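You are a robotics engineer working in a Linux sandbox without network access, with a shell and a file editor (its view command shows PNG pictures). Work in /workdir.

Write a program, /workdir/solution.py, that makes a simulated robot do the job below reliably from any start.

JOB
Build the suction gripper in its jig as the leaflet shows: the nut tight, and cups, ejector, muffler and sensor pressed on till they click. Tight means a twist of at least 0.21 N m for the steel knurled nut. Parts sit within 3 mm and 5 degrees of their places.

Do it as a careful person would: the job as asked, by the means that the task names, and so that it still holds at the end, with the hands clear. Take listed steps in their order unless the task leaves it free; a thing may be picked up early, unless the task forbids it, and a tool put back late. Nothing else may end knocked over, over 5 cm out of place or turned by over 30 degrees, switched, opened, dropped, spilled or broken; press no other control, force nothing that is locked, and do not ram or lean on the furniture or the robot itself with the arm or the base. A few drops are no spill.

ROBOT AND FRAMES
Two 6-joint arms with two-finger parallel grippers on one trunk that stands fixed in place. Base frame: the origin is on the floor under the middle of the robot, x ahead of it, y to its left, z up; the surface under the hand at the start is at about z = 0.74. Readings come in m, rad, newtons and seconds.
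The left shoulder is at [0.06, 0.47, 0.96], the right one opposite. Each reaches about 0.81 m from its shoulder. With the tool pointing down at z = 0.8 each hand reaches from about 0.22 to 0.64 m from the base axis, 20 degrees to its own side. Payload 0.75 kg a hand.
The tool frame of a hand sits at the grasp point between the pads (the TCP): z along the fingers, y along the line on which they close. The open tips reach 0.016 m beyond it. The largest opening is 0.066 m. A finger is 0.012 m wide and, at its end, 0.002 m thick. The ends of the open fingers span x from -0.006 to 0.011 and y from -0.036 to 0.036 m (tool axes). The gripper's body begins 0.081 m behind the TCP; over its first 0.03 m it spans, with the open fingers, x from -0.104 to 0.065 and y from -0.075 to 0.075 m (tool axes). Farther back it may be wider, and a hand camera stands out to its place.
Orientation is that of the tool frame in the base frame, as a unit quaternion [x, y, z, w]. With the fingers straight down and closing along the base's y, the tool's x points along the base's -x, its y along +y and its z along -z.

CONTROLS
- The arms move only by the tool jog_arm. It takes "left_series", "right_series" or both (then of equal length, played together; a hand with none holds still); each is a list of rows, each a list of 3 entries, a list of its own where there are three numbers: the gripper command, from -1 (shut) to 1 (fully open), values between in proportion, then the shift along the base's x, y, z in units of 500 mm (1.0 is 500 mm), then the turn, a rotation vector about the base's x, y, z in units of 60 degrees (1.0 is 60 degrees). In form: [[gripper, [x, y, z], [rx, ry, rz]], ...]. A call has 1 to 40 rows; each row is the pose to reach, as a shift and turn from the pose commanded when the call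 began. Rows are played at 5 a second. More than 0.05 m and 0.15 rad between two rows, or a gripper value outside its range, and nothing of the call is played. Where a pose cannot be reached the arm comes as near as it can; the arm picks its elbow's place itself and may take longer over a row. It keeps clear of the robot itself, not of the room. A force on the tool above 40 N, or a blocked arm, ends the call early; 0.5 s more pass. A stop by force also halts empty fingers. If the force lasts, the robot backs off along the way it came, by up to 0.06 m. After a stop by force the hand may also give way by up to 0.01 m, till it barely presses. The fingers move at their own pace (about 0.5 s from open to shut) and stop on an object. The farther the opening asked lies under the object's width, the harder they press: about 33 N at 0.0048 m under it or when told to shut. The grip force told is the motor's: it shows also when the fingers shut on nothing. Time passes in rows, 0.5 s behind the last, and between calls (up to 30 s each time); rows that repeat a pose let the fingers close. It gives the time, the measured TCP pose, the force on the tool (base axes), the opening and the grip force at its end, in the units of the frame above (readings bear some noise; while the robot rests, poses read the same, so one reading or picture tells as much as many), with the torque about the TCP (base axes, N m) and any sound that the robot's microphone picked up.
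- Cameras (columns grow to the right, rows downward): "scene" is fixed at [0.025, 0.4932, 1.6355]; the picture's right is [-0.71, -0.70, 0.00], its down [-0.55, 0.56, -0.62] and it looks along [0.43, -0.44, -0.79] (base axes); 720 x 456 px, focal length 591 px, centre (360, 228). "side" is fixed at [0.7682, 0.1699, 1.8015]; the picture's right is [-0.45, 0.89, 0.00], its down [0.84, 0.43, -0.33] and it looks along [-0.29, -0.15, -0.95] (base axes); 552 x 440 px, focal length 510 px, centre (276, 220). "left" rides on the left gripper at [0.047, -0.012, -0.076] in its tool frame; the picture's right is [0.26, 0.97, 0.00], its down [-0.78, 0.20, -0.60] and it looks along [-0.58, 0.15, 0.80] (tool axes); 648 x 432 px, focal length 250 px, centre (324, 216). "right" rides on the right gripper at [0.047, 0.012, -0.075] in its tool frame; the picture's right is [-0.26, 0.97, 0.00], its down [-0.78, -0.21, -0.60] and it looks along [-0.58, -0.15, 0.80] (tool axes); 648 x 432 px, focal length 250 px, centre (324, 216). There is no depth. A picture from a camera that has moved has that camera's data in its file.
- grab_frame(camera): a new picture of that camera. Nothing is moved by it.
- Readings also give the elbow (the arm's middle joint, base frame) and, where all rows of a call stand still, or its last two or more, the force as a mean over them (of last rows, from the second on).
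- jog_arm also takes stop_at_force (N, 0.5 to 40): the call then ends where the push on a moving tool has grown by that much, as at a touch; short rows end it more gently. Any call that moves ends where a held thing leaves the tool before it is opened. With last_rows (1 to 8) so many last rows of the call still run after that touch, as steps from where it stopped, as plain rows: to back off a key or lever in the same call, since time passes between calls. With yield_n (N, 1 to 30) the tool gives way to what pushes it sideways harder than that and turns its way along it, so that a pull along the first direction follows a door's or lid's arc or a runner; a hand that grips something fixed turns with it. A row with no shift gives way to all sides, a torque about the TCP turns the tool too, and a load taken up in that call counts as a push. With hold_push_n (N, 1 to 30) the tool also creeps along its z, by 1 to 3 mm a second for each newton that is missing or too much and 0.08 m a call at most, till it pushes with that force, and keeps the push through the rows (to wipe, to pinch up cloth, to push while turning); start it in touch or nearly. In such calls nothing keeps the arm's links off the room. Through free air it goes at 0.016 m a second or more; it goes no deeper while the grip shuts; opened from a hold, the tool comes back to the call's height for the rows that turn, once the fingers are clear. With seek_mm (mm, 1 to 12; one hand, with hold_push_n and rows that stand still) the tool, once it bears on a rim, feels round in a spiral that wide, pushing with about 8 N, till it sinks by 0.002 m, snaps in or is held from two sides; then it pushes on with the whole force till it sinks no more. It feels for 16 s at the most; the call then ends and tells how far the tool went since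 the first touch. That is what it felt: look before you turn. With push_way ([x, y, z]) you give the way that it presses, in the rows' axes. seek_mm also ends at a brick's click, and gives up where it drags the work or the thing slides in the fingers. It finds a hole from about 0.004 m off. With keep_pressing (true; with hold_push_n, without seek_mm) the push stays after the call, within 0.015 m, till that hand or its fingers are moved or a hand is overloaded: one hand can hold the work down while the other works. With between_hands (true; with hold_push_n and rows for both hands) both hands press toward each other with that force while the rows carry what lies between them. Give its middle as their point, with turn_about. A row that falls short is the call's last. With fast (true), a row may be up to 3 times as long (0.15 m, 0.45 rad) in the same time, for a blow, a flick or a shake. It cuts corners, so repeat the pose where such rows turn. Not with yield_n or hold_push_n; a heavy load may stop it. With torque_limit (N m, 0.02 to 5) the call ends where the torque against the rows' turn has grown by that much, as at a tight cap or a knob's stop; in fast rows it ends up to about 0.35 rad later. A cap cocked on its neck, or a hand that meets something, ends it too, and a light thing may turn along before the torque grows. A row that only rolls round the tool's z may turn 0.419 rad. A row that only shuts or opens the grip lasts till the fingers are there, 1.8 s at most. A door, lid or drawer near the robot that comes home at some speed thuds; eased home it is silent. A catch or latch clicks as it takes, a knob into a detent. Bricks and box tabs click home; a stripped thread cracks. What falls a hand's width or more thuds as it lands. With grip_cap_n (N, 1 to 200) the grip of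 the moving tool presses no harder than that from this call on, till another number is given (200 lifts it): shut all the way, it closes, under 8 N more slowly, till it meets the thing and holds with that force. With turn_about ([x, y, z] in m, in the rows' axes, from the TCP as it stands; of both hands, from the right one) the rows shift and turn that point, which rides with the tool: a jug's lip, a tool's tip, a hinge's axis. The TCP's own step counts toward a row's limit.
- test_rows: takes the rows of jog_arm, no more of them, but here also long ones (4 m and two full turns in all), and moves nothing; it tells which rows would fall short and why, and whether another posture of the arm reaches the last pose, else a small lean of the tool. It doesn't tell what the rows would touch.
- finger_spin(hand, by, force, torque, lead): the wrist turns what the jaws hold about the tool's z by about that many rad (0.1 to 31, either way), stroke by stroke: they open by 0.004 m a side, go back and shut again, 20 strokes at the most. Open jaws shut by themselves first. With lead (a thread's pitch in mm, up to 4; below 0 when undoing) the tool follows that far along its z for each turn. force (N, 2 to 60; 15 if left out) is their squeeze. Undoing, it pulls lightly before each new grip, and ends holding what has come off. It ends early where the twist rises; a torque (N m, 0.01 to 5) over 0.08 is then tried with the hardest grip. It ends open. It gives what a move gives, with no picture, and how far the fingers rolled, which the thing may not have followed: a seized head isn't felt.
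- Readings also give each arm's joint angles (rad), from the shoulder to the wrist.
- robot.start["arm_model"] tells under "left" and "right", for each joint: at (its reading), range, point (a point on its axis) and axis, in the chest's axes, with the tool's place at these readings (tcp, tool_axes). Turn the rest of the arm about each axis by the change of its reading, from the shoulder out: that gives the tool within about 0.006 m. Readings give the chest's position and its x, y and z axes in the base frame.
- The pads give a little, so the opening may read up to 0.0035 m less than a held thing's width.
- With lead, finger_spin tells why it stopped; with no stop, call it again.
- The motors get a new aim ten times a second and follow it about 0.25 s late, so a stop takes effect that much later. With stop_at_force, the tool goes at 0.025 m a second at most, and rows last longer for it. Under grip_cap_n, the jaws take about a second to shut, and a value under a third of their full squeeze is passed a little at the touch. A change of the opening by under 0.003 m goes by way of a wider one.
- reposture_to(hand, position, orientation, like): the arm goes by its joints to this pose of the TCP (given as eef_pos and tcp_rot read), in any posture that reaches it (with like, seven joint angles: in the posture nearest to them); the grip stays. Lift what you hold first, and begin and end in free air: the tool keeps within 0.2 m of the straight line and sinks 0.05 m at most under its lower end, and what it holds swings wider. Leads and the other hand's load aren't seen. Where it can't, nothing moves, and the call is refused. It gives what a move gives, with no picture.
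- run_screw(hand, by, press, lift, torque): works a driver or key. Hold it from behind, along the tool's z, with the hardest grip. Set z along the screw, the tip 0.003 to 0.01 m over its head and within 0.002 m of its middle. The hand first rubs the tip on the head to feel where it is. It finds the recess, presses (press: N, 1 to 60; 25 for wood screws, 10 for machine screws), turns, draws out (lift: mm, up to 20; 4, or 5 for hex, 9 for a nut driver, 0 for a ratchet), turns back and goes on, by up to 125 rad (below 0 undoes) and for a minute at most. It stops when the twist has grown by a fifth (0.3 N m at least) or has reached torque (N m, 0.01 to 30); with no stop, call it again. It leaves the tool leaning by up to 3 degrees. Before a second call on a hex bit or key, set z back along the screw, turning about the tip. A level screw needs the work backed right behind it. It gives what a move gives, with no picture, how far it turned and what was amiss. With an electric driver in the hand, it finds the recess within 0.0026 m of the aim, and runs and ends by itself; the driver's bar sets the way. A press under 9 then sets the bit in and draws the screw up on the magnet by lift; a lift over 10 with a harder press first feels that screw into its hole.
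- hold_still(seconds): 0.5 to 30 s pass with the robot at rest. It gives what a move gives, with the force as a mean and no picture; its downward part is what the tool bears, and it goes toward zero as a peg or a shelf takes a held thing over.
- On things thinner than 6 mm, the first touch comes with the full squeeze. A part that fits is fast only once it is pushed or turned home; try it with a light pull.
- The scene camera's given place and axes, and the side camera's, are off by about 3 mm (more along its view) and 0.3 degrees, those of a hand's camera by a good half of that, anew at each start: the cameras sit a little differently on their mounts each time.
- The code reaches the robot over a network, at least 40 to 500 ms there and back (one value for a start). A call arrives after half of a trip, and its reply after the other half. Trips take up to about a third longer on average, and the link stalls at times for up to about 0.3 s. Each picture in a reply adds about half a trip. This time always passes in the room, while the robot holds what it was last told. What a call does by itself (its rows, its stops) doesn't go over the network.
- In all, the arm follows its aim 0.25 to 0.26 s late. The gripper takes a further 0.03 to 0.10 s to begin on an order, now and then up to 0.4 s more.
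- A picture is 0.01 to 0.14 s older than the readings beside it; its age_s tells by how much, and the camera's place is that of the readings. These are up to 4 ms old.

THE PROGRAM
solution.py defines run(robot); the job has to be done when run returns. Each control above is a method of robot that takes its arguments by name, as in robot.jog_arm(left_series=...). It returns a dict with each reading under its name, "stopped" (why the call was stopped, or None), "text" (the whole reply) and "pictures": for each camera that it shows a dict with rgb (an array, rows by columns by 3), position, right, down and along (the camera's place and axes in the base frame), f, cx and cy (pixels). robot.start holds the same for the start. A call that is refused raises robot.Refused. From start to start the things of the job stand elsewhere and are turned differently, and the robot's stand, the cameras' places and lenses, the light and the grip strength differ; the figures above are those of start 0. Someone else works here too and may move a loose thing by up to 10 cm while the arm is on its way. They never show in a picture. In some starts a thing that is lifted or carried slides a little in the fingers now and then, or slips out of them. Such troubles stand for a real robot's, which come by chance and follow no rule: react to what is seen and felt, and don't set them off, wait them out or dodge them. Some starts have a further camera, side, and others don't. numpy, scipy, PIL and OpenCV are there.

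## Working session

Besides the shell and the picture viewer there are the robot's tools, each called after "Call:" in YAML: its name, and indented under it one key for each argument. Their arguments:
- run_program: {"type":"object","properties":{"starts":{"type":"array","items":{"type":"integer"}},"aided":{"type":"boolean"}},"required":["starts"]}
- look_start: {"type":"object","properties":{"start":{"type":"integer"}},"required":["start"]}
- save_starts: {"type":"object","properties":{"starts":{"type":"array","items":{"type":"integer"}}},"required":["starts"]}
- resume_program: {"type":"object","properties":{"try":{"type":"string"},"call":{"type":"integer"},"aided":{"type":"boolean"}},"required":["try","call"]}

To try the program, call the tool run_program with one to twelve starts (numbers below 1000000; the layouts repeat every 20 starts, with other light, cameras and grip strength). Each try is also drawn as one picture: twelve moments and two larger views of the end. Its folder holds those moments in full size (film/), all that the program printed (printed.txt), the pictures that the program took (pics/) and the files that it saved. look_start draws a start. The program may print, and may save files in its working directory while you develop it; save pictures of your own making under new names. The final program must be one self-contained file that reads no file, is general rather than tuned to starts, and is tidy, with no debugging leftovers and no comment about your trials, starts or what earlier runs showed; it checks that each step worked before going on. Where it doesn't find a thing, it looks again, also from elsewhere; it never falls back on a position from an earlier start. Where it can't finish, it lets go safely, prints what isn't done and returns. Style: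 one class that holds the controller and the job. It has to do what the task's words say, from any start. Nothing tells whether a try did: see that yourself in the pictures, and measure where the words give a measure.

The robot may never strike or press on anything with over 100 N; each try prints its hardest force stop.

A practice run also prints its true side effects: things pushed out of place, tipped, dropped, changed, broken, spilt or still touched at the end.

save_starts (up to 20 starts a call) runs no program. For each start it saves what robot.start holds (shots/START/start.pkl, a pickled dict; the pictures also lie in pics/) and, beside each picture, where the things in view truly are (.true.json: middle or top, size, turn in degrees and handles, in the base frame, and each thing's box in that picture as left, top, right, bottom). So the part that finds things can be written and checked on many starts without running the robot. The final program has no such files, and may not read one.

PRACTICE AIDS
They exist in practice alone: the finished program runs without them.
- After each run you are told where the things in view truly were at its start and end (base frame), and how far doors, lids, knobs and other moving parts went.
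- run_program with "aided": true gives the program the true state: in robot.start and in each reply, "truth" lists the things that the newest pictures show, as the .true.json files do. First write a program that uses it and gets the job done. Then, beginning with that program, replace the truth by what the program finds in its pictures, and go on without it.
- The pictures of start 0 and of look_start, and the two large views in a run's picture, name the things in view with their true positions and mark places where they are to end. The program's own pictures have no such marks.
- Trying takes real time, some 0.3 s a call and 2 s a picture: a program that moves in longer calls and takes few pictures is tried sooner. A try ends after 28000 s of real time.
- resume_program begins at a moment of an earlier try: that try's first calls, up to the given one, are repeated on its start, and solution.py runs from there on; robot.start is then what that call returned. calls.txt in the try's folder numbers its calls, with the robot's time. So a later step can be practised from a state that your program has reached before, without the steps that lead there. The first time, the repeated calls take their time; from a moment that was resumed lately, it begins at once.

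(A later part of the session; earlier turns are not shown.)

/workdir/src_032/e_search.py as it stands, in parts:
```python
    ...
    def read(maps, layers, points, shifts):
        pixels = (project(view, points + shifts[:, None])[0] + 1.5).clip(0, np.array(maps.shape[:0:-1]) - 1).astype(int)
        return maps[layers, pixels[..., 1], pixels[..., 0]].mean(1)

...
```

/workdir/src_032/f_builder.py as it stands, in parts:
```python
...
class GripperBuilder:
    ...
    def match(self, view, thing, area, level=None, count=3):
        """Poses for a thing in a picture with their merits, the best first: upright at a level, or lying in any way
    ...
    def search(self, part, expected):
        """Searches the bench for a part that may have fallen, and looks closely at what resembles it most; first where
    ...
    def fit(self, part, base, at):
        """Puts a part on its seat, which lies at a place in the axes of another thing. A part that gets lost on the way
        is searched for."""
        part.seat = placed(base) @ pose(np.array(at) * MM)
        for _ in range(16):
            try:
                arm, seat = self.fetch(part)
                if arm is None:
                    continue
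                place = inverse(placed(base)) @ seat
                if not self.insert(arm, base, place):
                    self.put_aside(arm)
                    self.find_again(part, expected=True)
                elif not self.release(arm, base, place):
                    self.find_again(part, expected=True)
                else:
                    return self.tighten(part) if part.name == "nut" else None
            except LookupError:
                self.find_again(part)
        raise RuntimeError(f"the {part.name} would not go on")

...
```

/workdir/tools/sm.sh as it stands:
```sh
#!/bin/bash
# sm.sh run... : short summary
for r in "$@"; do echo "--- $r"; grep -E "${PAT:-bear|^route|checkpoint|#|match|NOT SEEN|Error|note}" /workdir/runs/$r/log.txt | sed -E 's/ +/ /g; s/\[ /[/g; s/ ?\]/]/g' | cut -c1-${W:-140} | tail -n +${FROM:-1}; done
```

```bash
cd /workdir && PAT='note |Error|REFUSED|^end' W=150 bash tools/sm.sh 032_start119 | grep -v "note release .* True\|twist\|True tries [12] " | sed -E 's/LookupError: //; s/NoneType: None//; s/array//' | grep -v "set_down .* lean 0 ('seen" | head -40; grep -n "no route" -B12 -A12 runs/032_start110/log.txt | cut -c1-200 | head -40
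```

```text
--- 032_start119
note doomed [1, 7, 14]
note INJECT flange [472.16 -166.84 765.28]
note find_again flange call 57 the flange slipped out of the fingers true [472.19 -168.18 767.] yaw 18.0 tilt 0 d [-12.56 -48.83 -66.45]
65 note identify flange near [471.39 -167.49 771.51] 0.81 (([471.38, -167.41, 739.98]), 0)
note found [471.38 -167.41 739.98] lean 0 true [472.19 -168.18 767.] yaw 18.0 tilt 0 d [0.85 -0.79 0.02]
note put_aside flange call 82
note insert flange left True tries 3 end [0.4 -0.1 1.9] lean 5.0 call 134
note INJECT nut [381.76 -117.73 789.88]
note find_again nut call 330 the nut slipped out of the fingers true [323.5 153.5 757.] yaw 200.0 tilt 103 d [-204.1 117.6 -90.94]
338 note identify nut near [538.24 140.95 801.] 0.52 (([583.76, 147.6 , 751.54]), 73)
344 note identify nut near [575.35 140.67 765.91] 0.45 (([596.3 , 142.66, 740.65]), 16)
350 note identify nut near [496.38 139.87 807.9] 0.48 (([475.28, 136. , 765.39]), 90)
note found [583.76 147.6 751.54] lean 73 true [-405.54 636.94 8.] yaw -47.0 tilt 180 d [-987.14 496.18 -745.75]
note no route nut cpu 0.9
note shove nut call 350
note find_again nut call 350 no hand can get at the nut true [-405.54 636.94 8.] yaw -47.0 tilt 180 d [-987.14 496.18 -745.75]
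359 note identify nut near [540.27 223.56 764.26] 0.31 (([528.32, 234.69, 768.75]), 180)
365 note identify nut near [742.76 212.52 755.9] 0.45 (([749.05, 198.76, 748.68]), 93)
371 note identify nut near [570.29 140.77 765.9] 0.48 (([596.53, 143.66, 755.37]), 168)
377 note identify nut near [483.91 418.06 764.26] 0.4 (([490.09, 417.58, 746.96]), 82)
383 note identify nut near [549.03 135.52 807.36] 0.43 (([576.77, 155.48, 754.65]), 92)
389 note identify nut near [498.1 140.02 807.91] 0.46 (([469.65, 140.65, 766.25]), 90)
note found [469.65 140.65 766.25] lean 90 true [-405.54 636.94 8.] yaw -47.0 tilt 180 d [-875.01 488.79 -758.24]
note pick nut False lean 90 call 401
note find_again nut call 401 the nut was not where it should be true [-405.54 636.94 8.] yaw -47.0 tilt 180 d [-889.07 491.86 -757.65]
408 note identify nut near [569.96 146.24 765.9] 0.46 (([594.95, 145.28, 755.97]), 162)
416 note identify nut near [543.08 135.91 807.36] 0.36 (([579.73, 161.18, 765.87]), 90)
424 note identify nut near [498.32 140.03 807.91] 0.46 (([469.23, 140.65, 765.39]), 90)
430 note identify nut near [540.38 223.52 764.26] 0.3 (([524.02, 235.68, 772.99]), 173)
note found [469.23 140.65 765.39] lean 90 true [-405.54 636.94 8.] yaw -47.0 tilt 180 d [-874.66 488.79 -757.39]
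note pick nut False lean 90 call 442
note find_again nut call 442 the nut was not where it should be true [-405.54 636.94 8.] yaw -47.0 tilt 180 d [-886.13 491.58 -756.05]
453 note identify nut near [576.9 140.61 765.91] 0.4 (([595.98, 146.32, 761.27]), 157)
459 note identify nut near [581.01 94.47 765.89] 0.3 (([566.59, 89.73, 807.84]), 90)
465 note identify nut near [474.48 140.4 807.89] 0.5 (([470.79, 136.13, 765.86]), 90)
note found [470.79 136.13 765.86] lean 90 true [-405.54 636.94 8.] yaw -47.0 tilt 180 d [-876.28 493.31 -757.85]
note pick nut False lean 90 call 467
note find_again nut call 467 the nut was not where it should be true [-405.54 636.94 8.] yaw -47.0 tilt 180 d [-876.28 493.31 -757.85]
478 note identify nut near [575.97 140.76 765.91] 0.37 (([584.92, 164.35, 765.94]), 90)
33-33 travel right tcp [ 445.78 -409.66  946.69] q [ 0.2  -0.12  2.12  0.01  0.96  0.11] miss [-0.65  0.49 -0.52] t 103.5
34-34 look right anch hand [-0.35 -0.03 -0.14 -0.05 -0.09  0.04] sup 0.92
35-34 match holder [(0.77, [689.0, -382.0, 740.0], 7, 0), (0.61, [690.0, -382.0, 740.0], 37, 0), (0.6, [689.0, -382.0, 740.0], 79, 0)]
36-34 match ejector [(0.85, [517.0, -219.0, 740.0], -29, 0), (0.65, [517.0, -219.0, 740.0], 153, 0), (0.36, [514.0, -221.0, 740.0], -85, 0)]
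37-34 match sensor [(0.75, [666.0, -309.0, 740.0], 35, 0), (0.58, [667.0, -309.0, 740.0], -143, 0), (0.57, [667.0, -309.0, 740.0], -146, 0)]
38-34 match nut [(0.85, [429.0, -249.0, 740.0], 0, 0), (0.6, [730.0, 231.0, 740.0], 0, 0), (0.51, [406.0, -139.0, 740.0], 0, 0)]
39-35 travel right tcp [ 364.26 -432.2   950.64] q [ 0.19 -0.27  2.24  0.05  1.2   0.28] miss [ 0.26  0.29 -0.36] t 119.9
40-36 travel left tcp [468.37 367.76 947.78] q [-0.24  0.19  1.72  0.01  1.    0.08] miss [0.07 1.45 0.38] t 122.5
41-37 look left anch hand [ 7.15 -3.15  0.98  0.11  0.22  0.02] sup 0.96
42-37 match tray [(0.79, [594.0, 361.0, 740.0], 7, 0), (0.41, [594.0, 361.0, 740.0], -173, 0), (0.21, [620.0, 330.0, 740.0], -83, 0)]
43-to_mine [ 15.82 -55.1  115.35] 0.20469311503271137
44-=== checkpoint 0 38 clock 154.0 cpu 83 wall 516
45:note no route flange cpu 0.3
46-note shove flange call 38
47-note find_again flange call 38 LookupError: no hand can get at the flange true [ 409.02 -138.4   767.  ] yaw -4.0 tilt 0 d [-347.51 -218.51   -0.01]
48-=== checkpoint lost 39 clock 156.0 cpu 83 wall 520
49-40 travel left tcp [580.18 174.21 949.77] q [-0.54  0.87  0.58  0.03  1.46  0.02] miss [-0.96 -0.41  2.37] t 160.9
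50-41 look left anch hand [ 1.    0.98  0.7  -0.02 -0.05 -0.09] sup 0.83
51-41 match flange [(0.34, [775.0, -2.0, 768.0], 138, 90), (0.29, [763.0, 3.0, 768.0], 91, 90), (0.28, [762.0, 16.0, 775.0], -83, 122)]
52-42 travel left tcp [565.08 248.85 944.65] q [-0.43  0.64  1.01  0.02  1.26  0.03] miss [ 0.07  0.18 -2.75] t 173.2
53-43 look left anch hand [ 0.18 -0.29  0.18  0.02 -0.01  0.07] sup 0.89
54-43 match flange [(0.32, [760.0, 74.0, 774.0], -104, 122), (0.25, [746.0, 75.0, 768.0], -49, 90), (0.25, [775.0, 42.0, 774.0], 138, 122)]
55-44 travel left tcp [475.04  89.34 945.62] q [-0.76  0.62  1.05  0.03  1.25  0.03] miss [ 0.35 -0.9  -1.78] t 185.4
56-45 look left anch hand [-1.24  0.13 -0.71 -0.03 -0.24 -0.03] sup 0.84
57-45 match flange [(0.62, [408.0, -137.0, 740.0], 0, 0), (0.37, [406.0, -108.0, 768.0], -86, 90), (0.34, [417.0, -140.0, 768.0], 124, 90)]
```

```bash
cd /workdir && cat tools/lg.sh; bash tools/lg.sh 032_start105 820 838 200; grep -n "match flange" runs/032_start110/log.txt | head -4 | cut -c1-200; grep -E "bear cup|insert cup|release cup|#.*(snap|click|pop)" runs/032_start106/log.txt | sed -E 's/ +/ /g' | cut -c1-170 | tail -28
```

```text
#!/bin/bash
# lg.sh run from to [width] : log lines between call numbers
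awk -v a=$2 -v b=$3 '{ if ($1 ~ /^[0-9]+$/) n=$1; if (n>=a && n<=b) print }' /workdir/runs/$1/log.txt | grep -vE "^ +(File|~|\^|if todo|step|try:|self\.|s\.|say|if )|^Traceback|\^\^\^" | sed -E 's/ +/ /g; s/\[ /[/g; s/bias.*//; s/ ?\]/]/g' | cut -c1-${4:-170}
822 travel left tcp [301.34 84.14 947.93] q [-1.03 0.25 1.63 -0.02 1.03 -0.02] miss [-0.08 -2.7 -0.73] t 1729.0
823 look left anch hand [-0.2 1.14 0.99 0.26 0.2 0.06] sup 0.76
823 match cup [(0.72, [401.0, 42.0, 740.0], 0, 0), (0.48, [430.0, 42.0, 748.0], -170, 71), (0.46, [389.0, 51.0, 753.0], -35, 85)]
824 travel left tcp [407.06 99.57 870.1] q [-0.75 0.43 1.66 -0.31 0.74 0.81] miss [1.38 -0.74 -0.27] t 1762.2
825 look left anch hand [0.51 -1. -0.18 -0.21 -0.07 0.] sup 0.68
826 travel left tcp [352.17 76.71 868.07] q [-1.04 0.42 1.67 0.28 0.79 -0.88] miss [-0.79 0.91 -2.31] t 1767.4
827 look left anch hand [-0.89 0.7 0.07 -0.01 0.18 -0.02] sup 0.78
827 match cup [(0.57, [400.0, 43.0, 740.0], 0, 0), (0.56, [400.0, 43.0, 740.0], 0, 0), (0.38, [416.0, 13.0, 748.0], 125, 71)]
827 match cup [(0.75, [401.0, 43.0, 740.0], 0, 0), (0.73, [401.0, 43.0, 740.0], 0, 0), (0.45, [431.0, 47.0, 748.0], -156, 71)]
827 note identify cup near [400.55 42.39 756.05] 0.66 (array([400.55, 42.62, 740.21]), 0)
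note found [400.55 42.62 740.21] lean 0 true [400.04 42.83 756.] yaw -35.0 tilt 0 d [-0.48 0.2 -0.21]
route right cup 1.2 final tilt [30.03 30.] heading [45. 40.13] to [495.84 -67.18 812.] cpu 0.6
828 travel left tcp [361.78 432.66 951.12] q [-0.15 -0.24 2.19 -0.04 1.16 -0.18] miss [-2.22 0.26 0.12] t 1779.3
 # 829 jog_arm None ['heard: thud']
829 travel right tcp [387.06 25.92 848.26] q [1.01 0.63 1.44 -0.11 0.52 0.28] miss [1.77 -1.58 1.09] t 1784.8
830 look right anch hand [-0.24 0.02 0.19 0.09 0.34 0.22] sup 0.79
 cup NOT SEEN [0.01] v1.0 moved [0. 0. 0. 0. 0. 0.] at [400.55 42.62 740.21] true [423.43 94.05 754.] yaw -87.0 tilt 83 d [22.9 51.42 -2.21]
note pick cup False lean 0 call 830
note find_again cup call 830 LookupError: the cup was not where it should be true [423.43 94.05 754.] yaw -87.0 tilt 83 d [22.9 51.42 -2.21]
=== checkpoint lost 831 clock 1786.7 cpu 306 wall 3319
832 travel right tcp [361.61 -432.36 950.54] q [0.09 -0. 1.95 0.03 1.17 0.04] miss [-2.39 0.04 -0.46] t 1792.2
833 travel left tcp [321.74 120.91 947.97] q [-0.96 0.17 1.74 -0.02 0.99 -0.03] miss [0.82 -1.81 -0.69] t 1797.2
834 look left anch hand [-0.37 0.09 0.55 0.12 0.03 0.05] sup 0.77
834 match cup [(0.64, [417.0, 79.0, 753.0], 63, 85), (0.53, [420.0, 79.0, 748.0], 70, 71), (0.29, [451.0, 87.0, 748.0], 168, 71)]
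835 travel left tcp [425.38 150.46 870.11] q [-0.65 0.35 1.79 -0.33 0.7 0.85] miss [1.21 -0.91 1.5] t 1830.6
836 look left anch hand [0.87 -0.65 -0.71 0.01 -0.09 -0.08] sup 0.74
837 travel left tcp [372.61 123.27 865.36] q [-0.95 0.36 1.8 0.31 0.75 -0.92] miss [-1.45 1.39 -3.25] t 1835.9
838 look left anch hand [-0.24 0.27 0.37 -0.06 -0.12 -0.01] sup 0.79
838 match cup [(0.3, [417.0, 79.0, 753.0], 65, 85), (0.24, [418.0, 78.0, 748.0], 68, 71), (0.17, [426.0, 103.0, 740.0], 0, 0)]
838 match cup [(0.62, [420.0, 79.0, 748.0], 71, 71), (0.6, [416.0, 79.0, 753.0], 63, 85), (0.34, [419.0, 80.0, 748.0], 58, 71)]
838 note identify cup near [424.64 93.22 754.28] 0.45 (array([416.44, 79.43, 752.94]), 85)
32:32 match flange [(0.56, [757.0, 80.0, 740.0], 0, 0), (0.56, [740.0, 207.0, 740.0], 0, 0), (0.46, [759.0, -66.0, 740.0], 0, 0)]
51:41 match flange [(0.34, [775.0, -2.0, 768.0], 138, 90), (0.29, [763.0, 3.0, 768.0], 91, 90), (0.28, [762.0, 16.0, 775.0], -83, 122)]
54:43 match flange [(0.32, [760.0, 74.0, 774.0], -104, 122), (0.25, [746.0, 75.0, 768.0], -49, 90), (0.25, [775.0, 42.0, 774.0], 138, 122)]
57:45 match flange [(0.62, [408.0, -137.0, 740.0], 0, 0), (0.37, [406.0, -108.0, 768.0], -86, 90), (0.34, [417.0, -140.0, 768.0], 124, 90)]
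 # 508 jog_arm None ['heard: snap']
 # 554 jog_arm None ['heard: snap']
 # 655 jog_arm None ['heard: snap, pop']
840 bear cup 0 [-0.3 0.7 5.5] -> [-0.2 0. -0.3 -0.1 0. -0.1] F [-1.7, 0.0, 8.9] 
864 bear cup 2.4 [-1.5 -0.2 19. ] -> [-1.5 0.8 6.1 0.1 0.4 -0.2] F [-0.2, -0.1, 3.1] 
 # 865 jog_arm None ['heard: snap']
865 bear cup 4.0 [-1.5 0.8 6.1] -> [-0.8 -0.2 0.4 0.2 0.2 -0.3] F [7.9, 5.6, 10.9] CLICK
note insert cup right True tries 1 end [-1.4 -0.2 0.5] lean 1.0 call 866
note release cup True ('seen', 0.86, array([-0.4, 0. , 1. , 0. , 0. , 0. ]))
888 bear cup 0 [0.1 1.6 6.1] -> [ 1. 1.3 -0.1 -0.1 -0.6 0.3] F [-6.2, 8.0, 5.0] CLICK
909 bear cup 2.4 [-0.6 -0.7 18.9] -> [-1.9 -0.5 5.8 0.4 0.5 0.1] F [-2.4, -3.2, 3.1] 
910 bear cup 4.0 [-1.9 -0.5 5.8] -> [-3.3 0.7 -2.1 0.4 0.7 0.2] F [-1.1, 0.0, 5.3] 
 # 912 jog_arm None ['heard: snap']
912 bear cup 5 [-2.7 0.2 2.6] -> [-2.3 1.3 0.9 -0.6 -2.7 0.2] F [11.0, 10.2, 9.8] CLICK
note insert cup right True tries 1 end [-2.3 1.3 0.9] lean 2.7 call 912
 # 913 jog_arm None ['heard: pop']
note release cup True ('seen', 0.87, array([-0.5, 0.5, 2.4, -0.1, 0.2, 0. ]))
934 bear cup 2.4 [-0.7 -0.3 17.3] -> [-2. 1.4 5.9 0.2 0.2 0.2] F [5.1, -4.0, 4.1] 
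 # 935 jog_arm None ['heard: snap']
935 bear cup 4.0 [-2. 1.4 5.9] -> [ 0.6 -0.4 0.2 0.4 0.1 0.2] F [-13.7, 11.5, 3.8] CLICK
note insert cup left True tries 1 end [ 0.1 -0.5 0.4] lean 0.7 call 936
note release cup True ('seen', 0.73, array([ 0.1, 0.3, 0.8, 0.7, -0. , 0. ]))
956 bear cup 2.4 [-1.5 -0.6 17.7] -> [-1.7 0.8 5.8 0.3 0.6 0. ] F [-7.1, 5.2, 1.9] 
 # 957 jog_arm None ['heard: snap']
957 bear cup 4.0 [-1.7 0.8 5.8] -> [-0.8 0.4 0.1 0.2 0.4 0.1] F [10.9, -7.5, 12.3] CLICK
note insert cup left True tries 1 end [-0.8 -0. 1. ] lean 0.3 call 958
note release cup True ('seen', 0.87, array([-0.9, 0.6, 2.4, -0.1, -0.5, 0. ]))
```

```bash
cd /workdir && cat src/c_vision.py
```

```text
# ---------------------------------------------------------------- convex solids, given in mm

COLOURS = {
    "mat": (62, 90, 90), "plate": (100, 100, 106), "black": (26, 26, 32), "tray": (56, 54, 58),
    "orange": (160, 76, 38), "red": (140, 40, 45), "blue": (50, 95, 150), "yellow": (165, 140, 50),
    "white": (200, 200, 195), "alloy": (118, 118, 118), "steel": (110, 110, 110), "hole": (40, 40, 40),
    "room": (120, 130, 130), "finger": (40, 40, 45), "brass": (125, 112, 90),
}
STUFF = {name: k for k, name in enumerate(COLOURS)}
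RGB = np.array(list(COLOURS.values()), float)
VIVID = np.isin(list(COLOURS), ["orange", "red", "blue", "yellow"])
FICKLE = np.isin(list(COLOURS), ["steel", "brass", "hole", "room"])


def solid(corners, stuff, points=(), steps=(), lathe=None):
    """A convex solid with samples of its sharp edges; a turned one also has an outline that moves with the view."""
    corners = np.asarray(corners, float) * MM
    planes = np.unique(ConvexHull(corners).equations.round(7), axis=0)
    middle = (corners.min(0) + corners.max(0)) / 2
    return SimpleNamespace(planes=planes, corners=corners, middle=middle, stuff=STUFF[stuff], lathe=lathe,
                           radius=np.linalg.norm(corners - middle, axis=1).max(),
                           points=np.reshape(points, (-1, 3)) * MM, steps=np.reshape(steps, (-1, 3)) * MM)


def block(x, y, z, stuff, foot=True):
    """A box between the given limits. A thin one is a mark; it and one without a foot show only their top."""
    ring = [(x[0], y[0]), (x[1], y[0]), (x[1], y[1]), (x[0], y[1])]
    low, high = ([np.array([*c, level], float) for c in ring] for level in z)
    lines = [(high[k], high[k - 1]) for k in range(4)]
    if foot and z[1] - z[0] > 1:
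        lines += [(low[k], low[k - 1]) for k in range(4)] + list(zip(low, high))
    points, steps = [], []
    for a, b in lines:
        count = int(np.ceil(np.linalg.norm(b - a) ** 0.75 - 1e-6))
        points += [a + (b - a) * (k + 0.5) / count for k in range(count)]
        steps += [(b - a) / count] * count
    return solid(low + high, stuff, points, steps)


def turned(profile, stuff, at=(0, 0), rims=True):
    """Solids turned about z from a profile of (height, radius) pairs."""
    solids = []
    for (z0, r0), (z1, r1) in zip(profile, profile[1:]):
        if z1 <= z0:
            continue
        angles = np.arange(24) * np.pi / 12
        corners = [(at[0] + r * np.cos(a), at[1] + r * np.sin(a), z) for z, r in ((z0, r0), (z1, r1)) for a in angles]
        points, steps = [], []
        for z, r in ([(z0, r0), (z1, r1)] if z1 - z0 > 0.5 else [(z1, r1)]) if rims else []:
            count = 8 * int(np.ceil(r ** 0.6 + 0.3))
            for a in (np.arange(count) + 0.5) * 2 * np.pi / count:
                points.append((at[0] + r * np.cos(a), at[1] + r * np.sin(a), z))
                steps.append(np.array([-np.sin(a), np.cos(a), 0]) * 2 * np.pi * r / count)
        lathe = np.array([*at, z0, r0, z1, r1]) * MM if z1 - z0 > 0.9 else None
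        solids.append(solid(corners, stuff, points, steps, lathe))
    return solids


def disc(radius, z, stuff, at=(0, 0)):
    """A round mark or the mouth of a hole, on a face at height z."""
    return turned([(z - 0.1, radius), (z + 0.1, radius)], stuff, at)


def outline(lathe, eye):
    """Samples of the two lines along which a cone's side turns away from the eye."""
    x, y, z0, r0, z1, r1 = lathe
    across = np.hypot(eye[0] - x, eye[1] - y) + 1e-9
    ratio = (r0 + (r1 - r0) * (eye[2] - z0) / (z1 - z0)) / across
    if abs(ratio) >= 1:
        return np.zeros((0, 3)), np.zeros((0, 3))
    count = int(np.ceil((z1 - z0) / (1.2 * MM) - 1e-6))
    points, steps = [], []
    for angle in np.arctan2(eye[1] - y, eye[0] - x) + np.arccos(ratio) * np.array([1, -1]):
        a = np.array([x + r0 * np.cos(angle), y + r0 * np.sin(angle), z0])
        b = np.array([x + r1 * np.cos(angle), y + r1 * np.sin(angle), z1])
        points.append(a + (b - a) * ((np.arange(count) + 0.5) / count)[:, None])
        steps.append(np.tile((b - a) / count, (count, 1)))
    return np.vstack(points), np.vstack(steps)


# ---------------------------------------------------------------- bodies and views

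def body(shape, T, cov=None, parent=None, name=""):
    """Solids at a pose T in their parent's axes (or the room's), which is uncertain by cov in their own."""
    return SimpleNamespace(shape=shape, T=T, cov=cov, parent=parent, name=name)


def placed(thing):
    return thing.T if thing.parent is None else placed(thing.parent) @ thing.T


def rides_on(thing, other):
    return thing is not None and (thing is other or rides_on(thing.parent, other))


def make_view(picture, camera):
    image = picture["rgb"].astype(np.float32)
    return SimpleNamespace(image=image, camera=camera, f=picture["f"], likeness=None,
                           centre=np.array([picture["cx"], picture["cy"]]) - 0.5,
                           light=cv2.GaussianBlur(image.mean(2), (0, 0), 3.0) + 0.25 * float(image.mean()))


def project(view, points):
    local = moved(inverse(placed(view.camera)), points)
    depth = np.maximum(local[..., 2:], 1e-4)
    return view.centre + view.f * local[..., :2] / depth, depth[..., 0]


def sight_lines(view, pixels):
    local = np.c_[(np.reshape(pixels, (-1, 2)) - view.centre) / view.f, np.ones(np.size(pixels) // 2)]
    return unit(local) @ placed(view.camera)[:3, :3].T


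def on_level(view, pixels, z):
    eye, lines = placed(view.camera)[:3, 3], sight_lines(view, pixels)
    return eye + lines * ((z - eye[2]) / np.minimum(lines[:, 2], -1e-3))[:, None]


def inside(view, pixels, margin=4):
    height, width = view.image.shape[:2]
    return np.all((pixels > margin) & (pixels < [width - 1 - margin, height - 1 - margin]), axis=-1)


def sample(image, pixels):
    grid = pixels.astype(np.float32)
    grid = grid if grid.ndim == 3 else grid[:, None]
    values = cv2.remap(image, grid, None, cv2.INTER_LINEAR, borderMode=cv2.BORDER_REPLICATE)
    return values if pixels.ndim == 3 else values[:, 0]


def cast(eye, lines, bodies):
    """Distance, stuff and surface normal of what each sight line meets first. Upright brass mirrors the bench and
    looks like steel."""
    depth, normal = np.full(len(lines), np.inf), np.tile(UP, (len(lines), 1))
    near_mat = (lines[:, 2] < 0) & (np.hypot(lines[:, 0], lines[:, 1]) * (eye[2] - 0.74) < -0.22 * lines[:, 2])
    stuff = np.where(near_mat | (lines[:, 2] < -0.5), STUFF["mat"], STUFF["room"])
    for thing in bodies:
        T = placed(thing)
        origin, local = moved(inverse(T), eye), lines @ T[:3, :3]
        for part in thing.shape:
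            offset = part.middle - origin
            near = np.flatnonzero(offset @ offset - (local @ offset) ** 2 < part.radius ** 2)
            if len(near) == 0:
                continue
            slope = local[near] @ part.planes[:, :3].T
            reach = -(part.planes[:, :3] @ origin + part.planes[:, 3]) / np.where(slope == 0, 1e-12, slope)
            entries = np.where(slope < 0, reach, -np.inf)
            entry = entries.max(1)
            hit = (entry > 0) & (entry < np.where(slope >= 0, reach, np.inf).min(1)) & (entry < depth[near])
            depth[near[hit]] = entry[hit]
            stuff[near[hit]] = STUFF["steel"] if part.stuff == STUFF["brass"] and T[2, 2] > 0.6 else part.stuff
            normal[near[hit]] = part.planes[entries[hit].argmax(1), :3] @ T[:3, :3].T
    return depth, stuff, normal


def edge_pixels(view, edges):
    """Where the edge samples lie in the room and in the picture, their normals there, and their lengths."""
    points, ends = np.empty((2, len(edges.points), 3))
    for k, thing in enumerate(edges.bodies):
        own, T = edges.owner == k, placed(thing)
        points[own], ends[own] = moved(T, edges.points[own]), moved(T, edges.points[own] + 0.1 * edges.steps[own])
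    pixels = project(view, points)[0]
    along = (project(view, ends)[0] - pixels) * 10
    return points, pixels, unit(along)[:, ::-1] * [1, -1], np.linalg.norm(along, axis=1)


def evenly(weights, count):
    """So many indices, each drawn in proportion to its weight."""
    return np.searchsorted(np.cumsum(weights), (np.arange(count) + 0.5) / count * np.sum(weights))


def keep_edges(edges, chosen):
    for key, value in vars(edges).items():
        if isinstance(value, np.ndarray):
            setattr(edges, key, value[chosen])


def visible_edges(view, bodies, others):
    """The edges of the bodies that should show, each with the change of colour to expect across it."""
    eye = placed(view.camera)[:3, 3]
    found = []
    for k, thing in enumerate(bodies):
        local_eye = moved(inverse(placed(thing)), eye)
        for part in thing.shape:
            found.append((part.points, part.steps, k))
            if part.lathe is not None:
                found.append((*outline(part.lathe, local_eye), k))
    edges = SimpleNamespace(bodies=bodies, points=np.vstack([f[0] for f in found]),
                            steps=np.vstack([f[1] for f in found]),
                            owner=np.concatenate([np.full(len(f[0]), f[2]) for f in found]))
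    points, pixels, _, _ = edge_pixels(view, edges)
    keep_edges(edges, inside(view, pixels) & (project(view, points)[1] > 0.02))
    scene = list(bodies) + [b for b in others if not any(b is own for own in bodies)]
    points = edge_pixels(view, edges)[0]
    keep_edges(edges, cast(eye, unit(points - eye), scene)[0] > np.linalg.norm(points - eye, axis=1) - 0.8 * MM)
    points, pixels, normals, lengths = edge_pixels(view, edges)
    sides = [cast(eye, sight_lines(view, pixels + side * normals), scene) for side in (-0.9, 0.9, -2.5, 2.5)]
    (depth_a, a, normal_a), (depth_b, b, normal_b) = sides[:2]
    crease = (np.sum(normal_a * normal_b, 1) < 0.8) | (np.abs(np.minimum(depth_a, 9) - np.minimum(depth_b, 9)) > 0.012)
    change = RGB[b] - RGB[a]
    vivid = VIVID[a] | VIVID[b]
    change -= change.mean(1, keepdims=True) * np.where(vivid | (np.abs(change.mean(1)) < 42), 0.92, 0.0)[:, None]
    grey_pair = ~vivid & (np.ptp(change, axis=1) < 10) & (np.abs(change.mean(1)) < 10)
    darkest = (a == STUFF["black"]) | (b == STUFF["black"])
    change[darkest & ~vivid] = np.where(a == STUFF["black"], 1.0, -1.0)[darkest & ~vivid, None]
    edges.signed = (a != b) & (vivid | darkest | ~(FICKLE[a] | FICKLE[b] | grey_pair))
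    edges.filter = np.where(edges.signed[:, None], unit(change), 3 ** -0.5)
    crowded = (sides[2][1] != a) | (sides[3][1] != b)
    edges.weight = np.minimum(lengths / 3, 1) * np.where(a == b, 0.3, 1) * np.where(crowded, 0.4, 1)
    edges.outer = a != b
    distance = np.linalg.norm(points - eye, axis=1)
    by_finger = np.any([(side[1] == STUFF["finger"]) & ((side[0] < distance) | ~vivid) for side in sides], axis=0)
    keep_edges(edges, ((a != b) | (crease & (a != STUFF["black"]))) & ~by_finger)
    return edges


def contrast(edges, slopes, light):
    """How strongly the colour slopes (samples x places x rgb) look like the expected edges."""
    along = np.einsum("npc,nc->np", slopes, edges.filter)
    return np.where(edges.signed[:, None], along, np.linalg.norm(slopes, axis=2)) / light


def pixel_jacobian(view, edges, points, free):
    """How the samples move in the picture (samples x 2 x 6 per free body) as the free bodies shift and turn."""
    C = placed(view.camera)
    local = moved(inverse(C), points)
    lens = np.zeros((len(points), 2, 3))
    lens[:, 0, 0] = lens[:, 1, 1] = 1
    lens[:, :, 2] = -local[:, :2] / local[:, 2:]
    lens = (lens * (view.f / local[:, 2])[:, None, None]) @ C[:3, :3].T
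    blocks = []
    for thing in free:
        T = placed(thing)
        sign = np.array([rides_on(b, thing) for b in edges.bodies], float)[edges.owner] - rides_on(view.camera, thing)
        shift = lens @ T[:3, :3] * sign[:, None, None]
        blocks += [shift, np.cross(moved(inverse(T), points)[:, None], shift)]
    return np.concatenate(blocks, axis=2)


def nearest_edges(view, edges, pixels, normals, doubt):
    """For each sample the offset (pixels, along its normal) and strength of the likeliest edge in the picture."""
    span = int(np.clip(np.ceil(2.5 * doubt.max()), 3, 14))
    offsets = np.arange(-span - 1, span + 1.1, 0.5)
    places = pixels[:, None] + offsets[:, None] * normals[:, None]
    sideways = normals[:, None, ::-1] * [1, -1]
    profile = sum(sample(view.image, places + k * sideways) for k in (-1, 0, 1)) / 3
    strength = contrast(edges, (profile[:, 3:] - profile[:, :-3]) / 1.5, sample(view.light, pixels)[:, None])
    strength = (strength[:, 1:] + strength[:, :-1]) / 2
    before, here, after, offsets = strength[:, :-2], strength[:, 1:-1], strength[:, 2:], offsets[3:-3]
    merit = np.where((here >= before) & (here > after) & (here > 0), np.abs(here) ** 0.7, 0)
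    merit = merit * np.exp(-0.5 * (offsets / doubt[:, None]) ** 2)
    rows, best = np.arange(len(pixels)), merit.argmax(1)
    before, here, after = before[rows, best], here[rows, best], after[rows, best]
    fine = np.clip(0.25 * (before - after) / np.minimum(before - 2 * here + after, -1e-9), -0.25, 0.25)
    return offsets[best] + fine, np.where(merit[rows, best] > 0, here, 0)


def prior_information(free):
    information = np.zeros((6 * len(free),) * 2)
    for k, thing in enumerate(free):
        information[6 * k:6 * k + 6, 6 * k:6 * k + 6] = np.linalg.inv(thing.cov + 1e-13 * np.eye(6))
    return information


def refine(sightings, free, priors, doubts):
    """Pulls the free bodies to where their edges lie on those of the pictures; gives the joint covariance."""
    prior = prior_information(free)
    for doubt in doubts:
        hessian = prior.copy()
        pull = prior @ np.concatenate([twist_between(b.T, T) for b, T in zip(free, priors)])
        for view, edges in sightings:
            if len(edges.points) == 0:
                continue
            points, pixels, normals, _ = edge_pixels(view, edges)
            offset, strength = nearest_edges(view, edges, pixels, normals, np.full(len(pixels), doubt + 0.6))
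            clear = strength ** 2 / (strength ** 2 + 0.035 ** 2) * inside(view, pixels, 2)
            weight = edges.weight * clear / (1 + (offset / doubt) ** 2) / max(1.2, doubt) ** 2
            J = np.einsum("nk,nkj->nj", normals, pixel_jacobian(view, edges, points, free))
            hessian += J.T @ (J * weight[:, None])
            pull += J.T @ (weight * offset)
            edges.offset, edges.match = offset, clear * np.exp(-0.5 * (offset / 0.9) ** 2)
        step = np.linalg.solve(hessian, pull)
        for k, thing in enumerate(free):
            thing.T = thing.T @ twist_pose(step[6 * k:6 * k + 6])
    return np.linalg.inv(hessian)


def coarse_guesses(view, edges, free, count):
    """The best few steps of the free bodies, from a grid over the ways in which their edges may be displaced."""
    few = SimpleNamespace(**vars(edges))
    keep_edges(few, evenly(edges.weight * np.where(edges.signed, 1, 0.5), 220))
    points, pixels, normals, _ = edge_pixels(view, few)
    root = np.linalg.cholesky(np.linalg.inv(prior_information(free)))
    J = pixel_jacobian(view, few, points, free) @ root
    _, sizes, ways = np.linalg.svd(np.einsum("nk,nkj->nj", normals, J) / np.sqrt(len(pixels)), full_matrices=False)
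    pitch = 1.0
    while np.prod(2 * np.floor(2.8 * sizes[:4] / pitch) + 1) > 6000:
        pitch *= 1.15
    halves = np.floor(2.8 * sizes[:4] / pitch)
    axes = [np.arange(-n, n + 1) * pitch / max(size, 1e-9) for n, size in zip(halves, sizes)]
    grid = np.stack(np.meshgrid(*axes, indexing="ij"), -1).reshape(-1, 4)
    grid = grid[np.linalg.norm(grid, axis=1) < 3.3]
    blur = round(max(0.8, 0.6 * pitch), 1)
    smooth = cv2.GaussianBlur(view.image, (0, 0), blur)
    places = pixels[:, None] + np.einsum("nkj,gj->ngk", J @ ways[:4].T, grid)
    slopes = sum(sample(cv2.Sobel(smooth, cv2.CV_32F, 1 - k, k, scale=0.125), places) * normals[:, k, None, None]
                 for k in (0, 1))
    strength = contrast(few, slopes, sample(view.light, places)) * np.hypot(blur, 1) * inside(view, places, 1)
    merit = np.tanh(np.maximum(strength, -0.02) / 0.12).mean(0) - 0.004 * np.sum(grid ** 2, 1)
    guesses = []
    while len(guesses) < count and merit.max() > -1:
        best = grid[merit.argmax()]
        guesses.append(root @ ways[:4].T @ best)
        merit[np.linalg.norm((grid - best) * sizes[:4], axis=1) < max(2.5, 1.8 * pitch)] = -1
    return guesses, pitch


def support(edges, thing=None):
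    """The share of a body's expected outline that the picture bears out, and how much of it there is."""
    weight = edges.weight * np.where(edges.outer, 1, 0.3)
    if thing is not None:
        weight = weight * np.array([b is thing for b in edges.bodies])[edges.owner]
    total = weight.sum()
    return (float(weight @ edges.match / total) if total > 0 else 0.0), float(total)


def align(view, bodies, free, others, count=4):
    """Searches the free bodies' uncertainty for the poses at which the picture shows these bodies best."""
    priors = [b.T for b in free]
    edges = visible_edges(view, bodies, others)
    if edges.weight.sum() < 4:
        return 0.0
    guesses, pitch = coarse_guesses(view, edges, free, count)
    information, results = prior_information(free), []
    for guess in guesses:
        for k, thing in enumerate(free):
            thing.T = priors[k] @ twist_pose(guess[6 * k:6 * k + 6])
        refine([(view, edges)], free, priors, np.geomspace(max(1.2, pitch), 0.7, 7))
        step = np.concatenate([twist_between(T, b.T) for b, T in zip(free, priors)])
        results.append((support(edges)[0] - 0.004 * step @ information @ step, [b.T for b in free]))
    merit, poses = max(results, key=lambda result: result[0])
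    for thing, T in zip(free, poses):
        thing.T = T
    return merit
```

```bash
cd /workdir && for f in $(grep -l "pop" runs/*/log.txt); do awk -v f=$(basename $(dirname $f)) '/pop/ && /heard/ {p=$0; getline; print f, p, "|", $0}' $f; done | sed -E 's/ +/ /g; s/jog_arm None//' | cut -c1-190; echo; cat runs/0{29,31,32}*/log.txt | grep -o "heard: [a-z, ]*" | sort | uniq -c
```

```text
025_start7 # 392  ['heard: pop'] | 392 bear muffler 5.0 sway [ 0.1 -0.3 9. ] -> [-3.6 1. 3. 0.1 0.1 -0.5] F [-2.7, 2.5, 5.4] 
029_start10 # 777  ['heard: pop'] | 777 jaws 42.0 -> 42.2 force 0.0
031_start107 # 700  ['heard: snap, pop'] | 700 bear muffler 4.0 [-0.7 -0.7 8.9] -> [-0.9 -0.5 0.6 0.3 0.3 -0.3] F [8.0, -5.4, 7.7] CLICK
031_start109 # 627  ['heard: pop'] | 627 bear muffler 5.0 sway [-0.9 0.2 10.9] -> [-6.9 -1. 2.6 -0.1 1.8 0.6] F [-5.4, 4.3, 3.7] CLICK
031_start113 # 619  ['heard: snap, pop'] | 619 bear muffler 4.0 [-1.2 0.1 8.6] -> [-1.3 0. -0.3 0. -0.1 0.2] F [1.9, -2.8, 7.2] CLICK
031_start114 # 728  ['heard: snap, pop'] | 728 bear muffler 4.0 [-0.4 -0. 10. ] -> [-1.2 -0.8 0.3 -0.1 0.1 -0.2] F [-5.8, 3.2, 5.8] CLICK
031_start116 # 622  ['heard: snap, pop'] | 622 bear muffler 4.0 [-1.3 0. 5.3] -> [-1.8 -0.1 0. -0.2 0.1 -0.1] F [0.2, -0.4, 6.4] CLICK
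031_start19 # 656  ['heard: pop'] | 657 jaws 27.0 -> 26.4 force 0.0
032_start105 # 965  ['heard: pop'] | 965 glide right by [ 0. 0. 25.] miss [ 0.81 0.82 -1.85] qerr [ 0. 7. -6. 1. -1. 2.] F [1.0, 0.6, -2.2]
032_start106 # 655  ['heard: snap, pop'] | 655 bear muffler 4.0 [-1.3 0.4 8. ] -> [-1.8 0.4 -0. 0.3 0.4 0.4] F [4.8, -3.3, 7.6] CLICK
032_start106 # 913  ['heard: pop'] | 914 jaws 42.0 -> 42.3 force 0.1
032_start108 # 621  ['heard: snap, pop'] | 621 bear muffler 4.0 [-1.7 -0.3 6.9] -> [-1.1 0.1 -0.5 -0.2 0.7 0. ] F [11.6, -9.5, 9.3] CLICK
032_start110 # 610  ['heard: pop'] | 610 bear muffler 5.0 sway [-0.8 0.3 10.8] -> [-7. 0.3 1.1 0.1 1.6 -0.1] F [0.5, -0.7, 4.9] CLICK

      6 heard: pop
    172 heard: snap
      6 heard: snap, pop
     14 heard: thud
      1 heard: thud, thud, thud
```

```bash
cd /workdir && bash tools/lg.sh 032_start106 905 917 200; bash tools/lg.sh 032_start106 650 662 200
```

```text
905 travel right tcp [493.87 -70.75 896.35] q [0.74 0.59 1.33 0.04 0.74 -0.01] miss [-1.14 -0.86 -1.94] t 1883.6
906 look right anch hand [0.55 -0.31 0.24 0.04 0.06 0.14] sup 0.77
 cup ok [0.77] v1.0 moved [-0.19 0.4 0.13 1.2 0.13 -0.01] at [494.56 -69.89 860.7] true [495.11 -68.97 876.] yaw -44.0 tilt 1 d [0.24 1.08 -0.7]
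907 glide right by [6.94 7.63 -31.71] miss [1.62 -0.04 1.83] qerr [-2. -1. -3. -0. -1. -1.] F [8.4, 7.2, 0.9]
908 look right anch hand [-0.14 0.25 -0.09 -0.03 0.02 -0.01] sup 0.77
 cup ok [0.8] v1.0 moved [-0.06 0.15 0.09 0.35 -0.06 0.] at [503.1 -62.73 830.92] true [503.16 -62.02 847.] yaw -44.0 tilt 0 d [0.04 0.83 0.08]
909 bear cup 2.4 [-0.6 -0.7 18.9] -> [-1.9 -0.5 5.8 0.4 0.5 0.1] F [-2.4, -3.2, 3.1] 
910 bear cup 4.0 [-1.9 -0.5 5.8] -> [-3.3 0.7 -2.1 0.4 0.7 0.2] F [-1.1, 0.0, 5.3] 
911 look right anch hand [0.07 0.34 0.08 0.07 -0.06 0.05] sup 0.79
 cup ok [0.77] v1.0 moved [1.22 -0.43 5.03 -1.07 -3.16 0.07] at [501. -63.56 814.62] true [501.15 -63.01 830.] yaw -44.0 tilt 3 d [0.77 0.9 -0.6]
 # 912 jog_arm None ['heard: snap']
912 bear cup 5 [-2.7 0.2 2.6] -> [-2.3 1.3 0.9 -0.6 -2.7 0.2] F [11.0, 10.2, 9.8] CLICK
note insert cup right True tries 1 end [-2.3 1.3 0.9] lean 2.7 call 912
 # 913 jog_arm None ['heard: pop']
914 jaws 42.0 -> 42.3 force 0.1
915 glide right by [-8.31 -7.62 48.71] miss [-0.03 -0.26 -4.2] qerr [0. 8. -2. -2. 1. 1.] F [1.6, 1.3, -2.9]
916 look right anch hand [0.04 -0.06 -0.01 0.02 0.05 0.05] sup 0.79
 cup ok [0.87] v1.0 moved [-0.48 0.47 2.36 -0.12 0.2 0.] at [502.39 -61.78 814.36] true [503.16 -61.02 830.] yaw -45.0 tilt 0 d [0.76 0.7 -0.36]
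note release cup True ('seen', 0.87, array([-0.5, 0.5, 2.4, -0.1, 0.2, 0.]))
=== checkpoint 16 917 clock 1903.4 cpu 288 wall 3492
route left cup 2.7 final tilt [21.81 22.] heading [-21.08 -30.41] to [583.35 117.65 812.] cpu 0.4
650 nudge [-0.97 2.11 -0.33] -> [1.45 0.22 1.75] want [0. 0. -1. -13. -10. 14.] got [0. 0. -2. -6. -13. 6.]
651 nudge [1.45 0.22 1.75] -> [-0.96 -1.11 1.59] want [-0. -0. 0. -12. 6. 14.] got [-0. -1. 1. -22. 6. 24.]
652 nudge [-0.96 -1.11 1.59] -> [-0.95 -1.05 1.68] want [0. -0. 0. 12. 0. -10.] got [0. -0. 0. -2. 0. 2.]
653 nudge [-0.95 -1.05 1.68] -> [-0.87 -0.95 1.79] want [0. -0. -0. 12. 0. -9.] got [0. -0. -0. 0. 1. 0.]
654 bear muffler 2.4 [-1.1 -1.4 18.8] -> [-1.2 0.5 8. 0.1 0.3 0.1] F [1.5, -1.2, 4.3] 
 # 655 jog_arm None ['heard: snap, pop']
655 bear muffler 4.0 [-1.3 0.4 8.] -> [-1.8 0.4 -0. 0.3 0.4 0.4] F [4.8, -3.3, 7.6] CLICK
656 look left anch hand [-0.84 -0.46 0.58 0.04 0.17 0.2] sup 0.66
 ejector ok [0.76] v0.9 moved [-0.99 0.23 -0.06 0. -0.02 0.11] at [534.44 80.78 792.02] true [528.02 81.84 804.] yaw 0.0 tilt 0 d [-0.42 0.99 -0.52]
 muffler ok [0.8] v0.9 moved [0.2 -0.13 0.01 -0.15 -0.14 0.] at [540.27 80.93 805.04] 
note insert muffler left True tries 1 end [-0.3 0.1 0.] lean 0.5 call 656
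658 jaws 27.0 -> 27.0 force 0.0
659 glide left by [-11.25 11.44 47.36] miss [-0.07 0.39 -1.47] qerr [-0. 2. -1. 4. 2. -3.] F [3.7, -3.7, -1.2]
660 look left anch hand [-0.28 0.21 -0.05 -0.05 -0.07 -0.03] sup 0.70
 muffler ok [0.86] v0.9 moved [-0.42 0.02 0.46 0.18 0.38 -0.] at [540.16 81.01 805.49] 
note release muffler True ('seen', 0.86, array([-0.4, 0. , 0.5, 0.2, 0.4, -0.]))
=== checkpoint 10 661 clock 1402.1 cpu 224 wall 2619
route left sleeve 6.9 relay tilt [13.69 14.] heading [-20.82 -60.] to [380. -0. 740.1] cpu 1.1
662 travel left tcp [553.05 258.52 848.85] q [-0.41 0.59 1.44 0.02 0.86 -0.05] miss [-0.7 -0.53 1.06] t 1406.2
```

```bash
cd /workdir && python3 - <<'E'
import glob,re
for f in sorted(glob.glob('runs/029*/log.txt')+glob.glob('runs/03[12]*/log.txt')):
    L=open(f).read().split('\n'); out=[]; started=False; last=None
    for i,l in enumerate(L):
        if 'heard' in l and ('snap' in l or 'pop' in l):
            nxt=L[i+1].split(); name=nxt[2][:3] if nxt[1]=='bear' else nxt[1]
            h=re.search(r'heard: ([a-z, ]*)',l).group(1).replace('snap','S').replace('pop','POP').replace(', ','+')
            out.append(f'{name}:{h}'); started=True
        m=re.match(r'\s+ejector ok.*true \[\s*\S+\s+\S+\s+(\S+)\s*\] yaw (\S+) tilt (\S+)',l)
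        if m and started and m.group(1)!=last and 800<float(m.group(1))<809: last=m.group(1); out.append(f'[e{last[1:3]}]')
    print(f.split('/')[1].replace('start',''),' '.join(out))
E
```

```text
029_10 eje:S [e05] sen:S muf:S [e04] cup:S cup:S jaws:POP cup:S cup:S
029_11 eje:S [e04] [e05] sen:S muf:S [e04] cup:S cup:S cup:S cup:S
029_13 
029_2 
029_4 eje:S [e04] [e05] sen:S muf:S [e04] cup:S cup:S cup:S cup:S
029_6 eje:S [e04] [e05] sen:S muf:S [e04] cup:S cup:S cup:S cup:S
029_8 eje:S [e05] sen:S muf:S [e04] cup:S cup:S cup:S cup:S
029_9 eje:S [e05] sen:S muf:S [e04]
031_100 eje:S [e04] [e05] sen:S muf:S [e04] cup:S cup:S cup:S cup:S
031_101 eje:S [e04] [e05] sen:S muf:S [e04] cup:S cup:S cup:S cup:S
031_102 eje:S [e04] [e05] sen:S muf:S [e04] cup:S cup:S cup:S cup:S
031_103 
031_105 eje:S [e05]
031_107 eje:S [e04] [e05] sen:S muf:S+POP [e04] cup:S cup:S cup:S cup:S
031_109 eje:S [e05] sen:S muf:POP jaws:S cup:S cup:S cup:S cup:S
031_112 eje:S [e04] [e05] sen:S muf:S [e04] cup:S cup:S cup:S cup:S
031_113 eje:S [e04] [e05] sen:S muf:S+POP [e04] cup:S cup:S cup:S cup:S
031_114 eje:S [e04] [e05] sen:S muf:S+POP [e04] cup:S cup:S cup:S cup:S
031_116 eje:S [e04] [e05] sen:S muf:S+POP [e04] cup:S cup:S cup:S cup:S
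031_19 eje:S [e04] [e05] sen:S muf:S [e04] jaws:POP cup:S cup:S cup:S cup:S
032_100 eje:S [e05] sen:S muf:S [e04] cup:S cup:S cup:S cup:S
032_103 eje:S [e04] [e05] sen:S muf:S [e04] cup:S cup:S cup:S cup:S
032_104 eje:S [e05] sen:S muf:S [e04] cup:S cup:S cup:S cup:S
032_105 eje:S [e05] sen:S muf:S [e04] cup:S cup:S cup:S glide:POP
032_106 eje:S [e05] sen:S muf:S+POP [e04] cup:S cup:S jaws:POP cup:S cup:S
032_108 eje:S [e04] [e05] sen:S muf:S+POP [e04] cup:S cup:S cup:S cup:S
032_110 eje:S [e05] sen:S muf:POP jaws:S cup:S cup:S cup:S cup:S
032_111 eje:S [e05] sen:S muf:S [e04] cup:S cup:S cup:S cup:S
032_115 
032_117 eje:S [e05] sen:S muf:S [e04] cup:S cup:S cup:S cup:S
032_118 eje:S [e05] sen:S muf:S [e04] cup:S cup:S cup:S cup:S
032_119 
```

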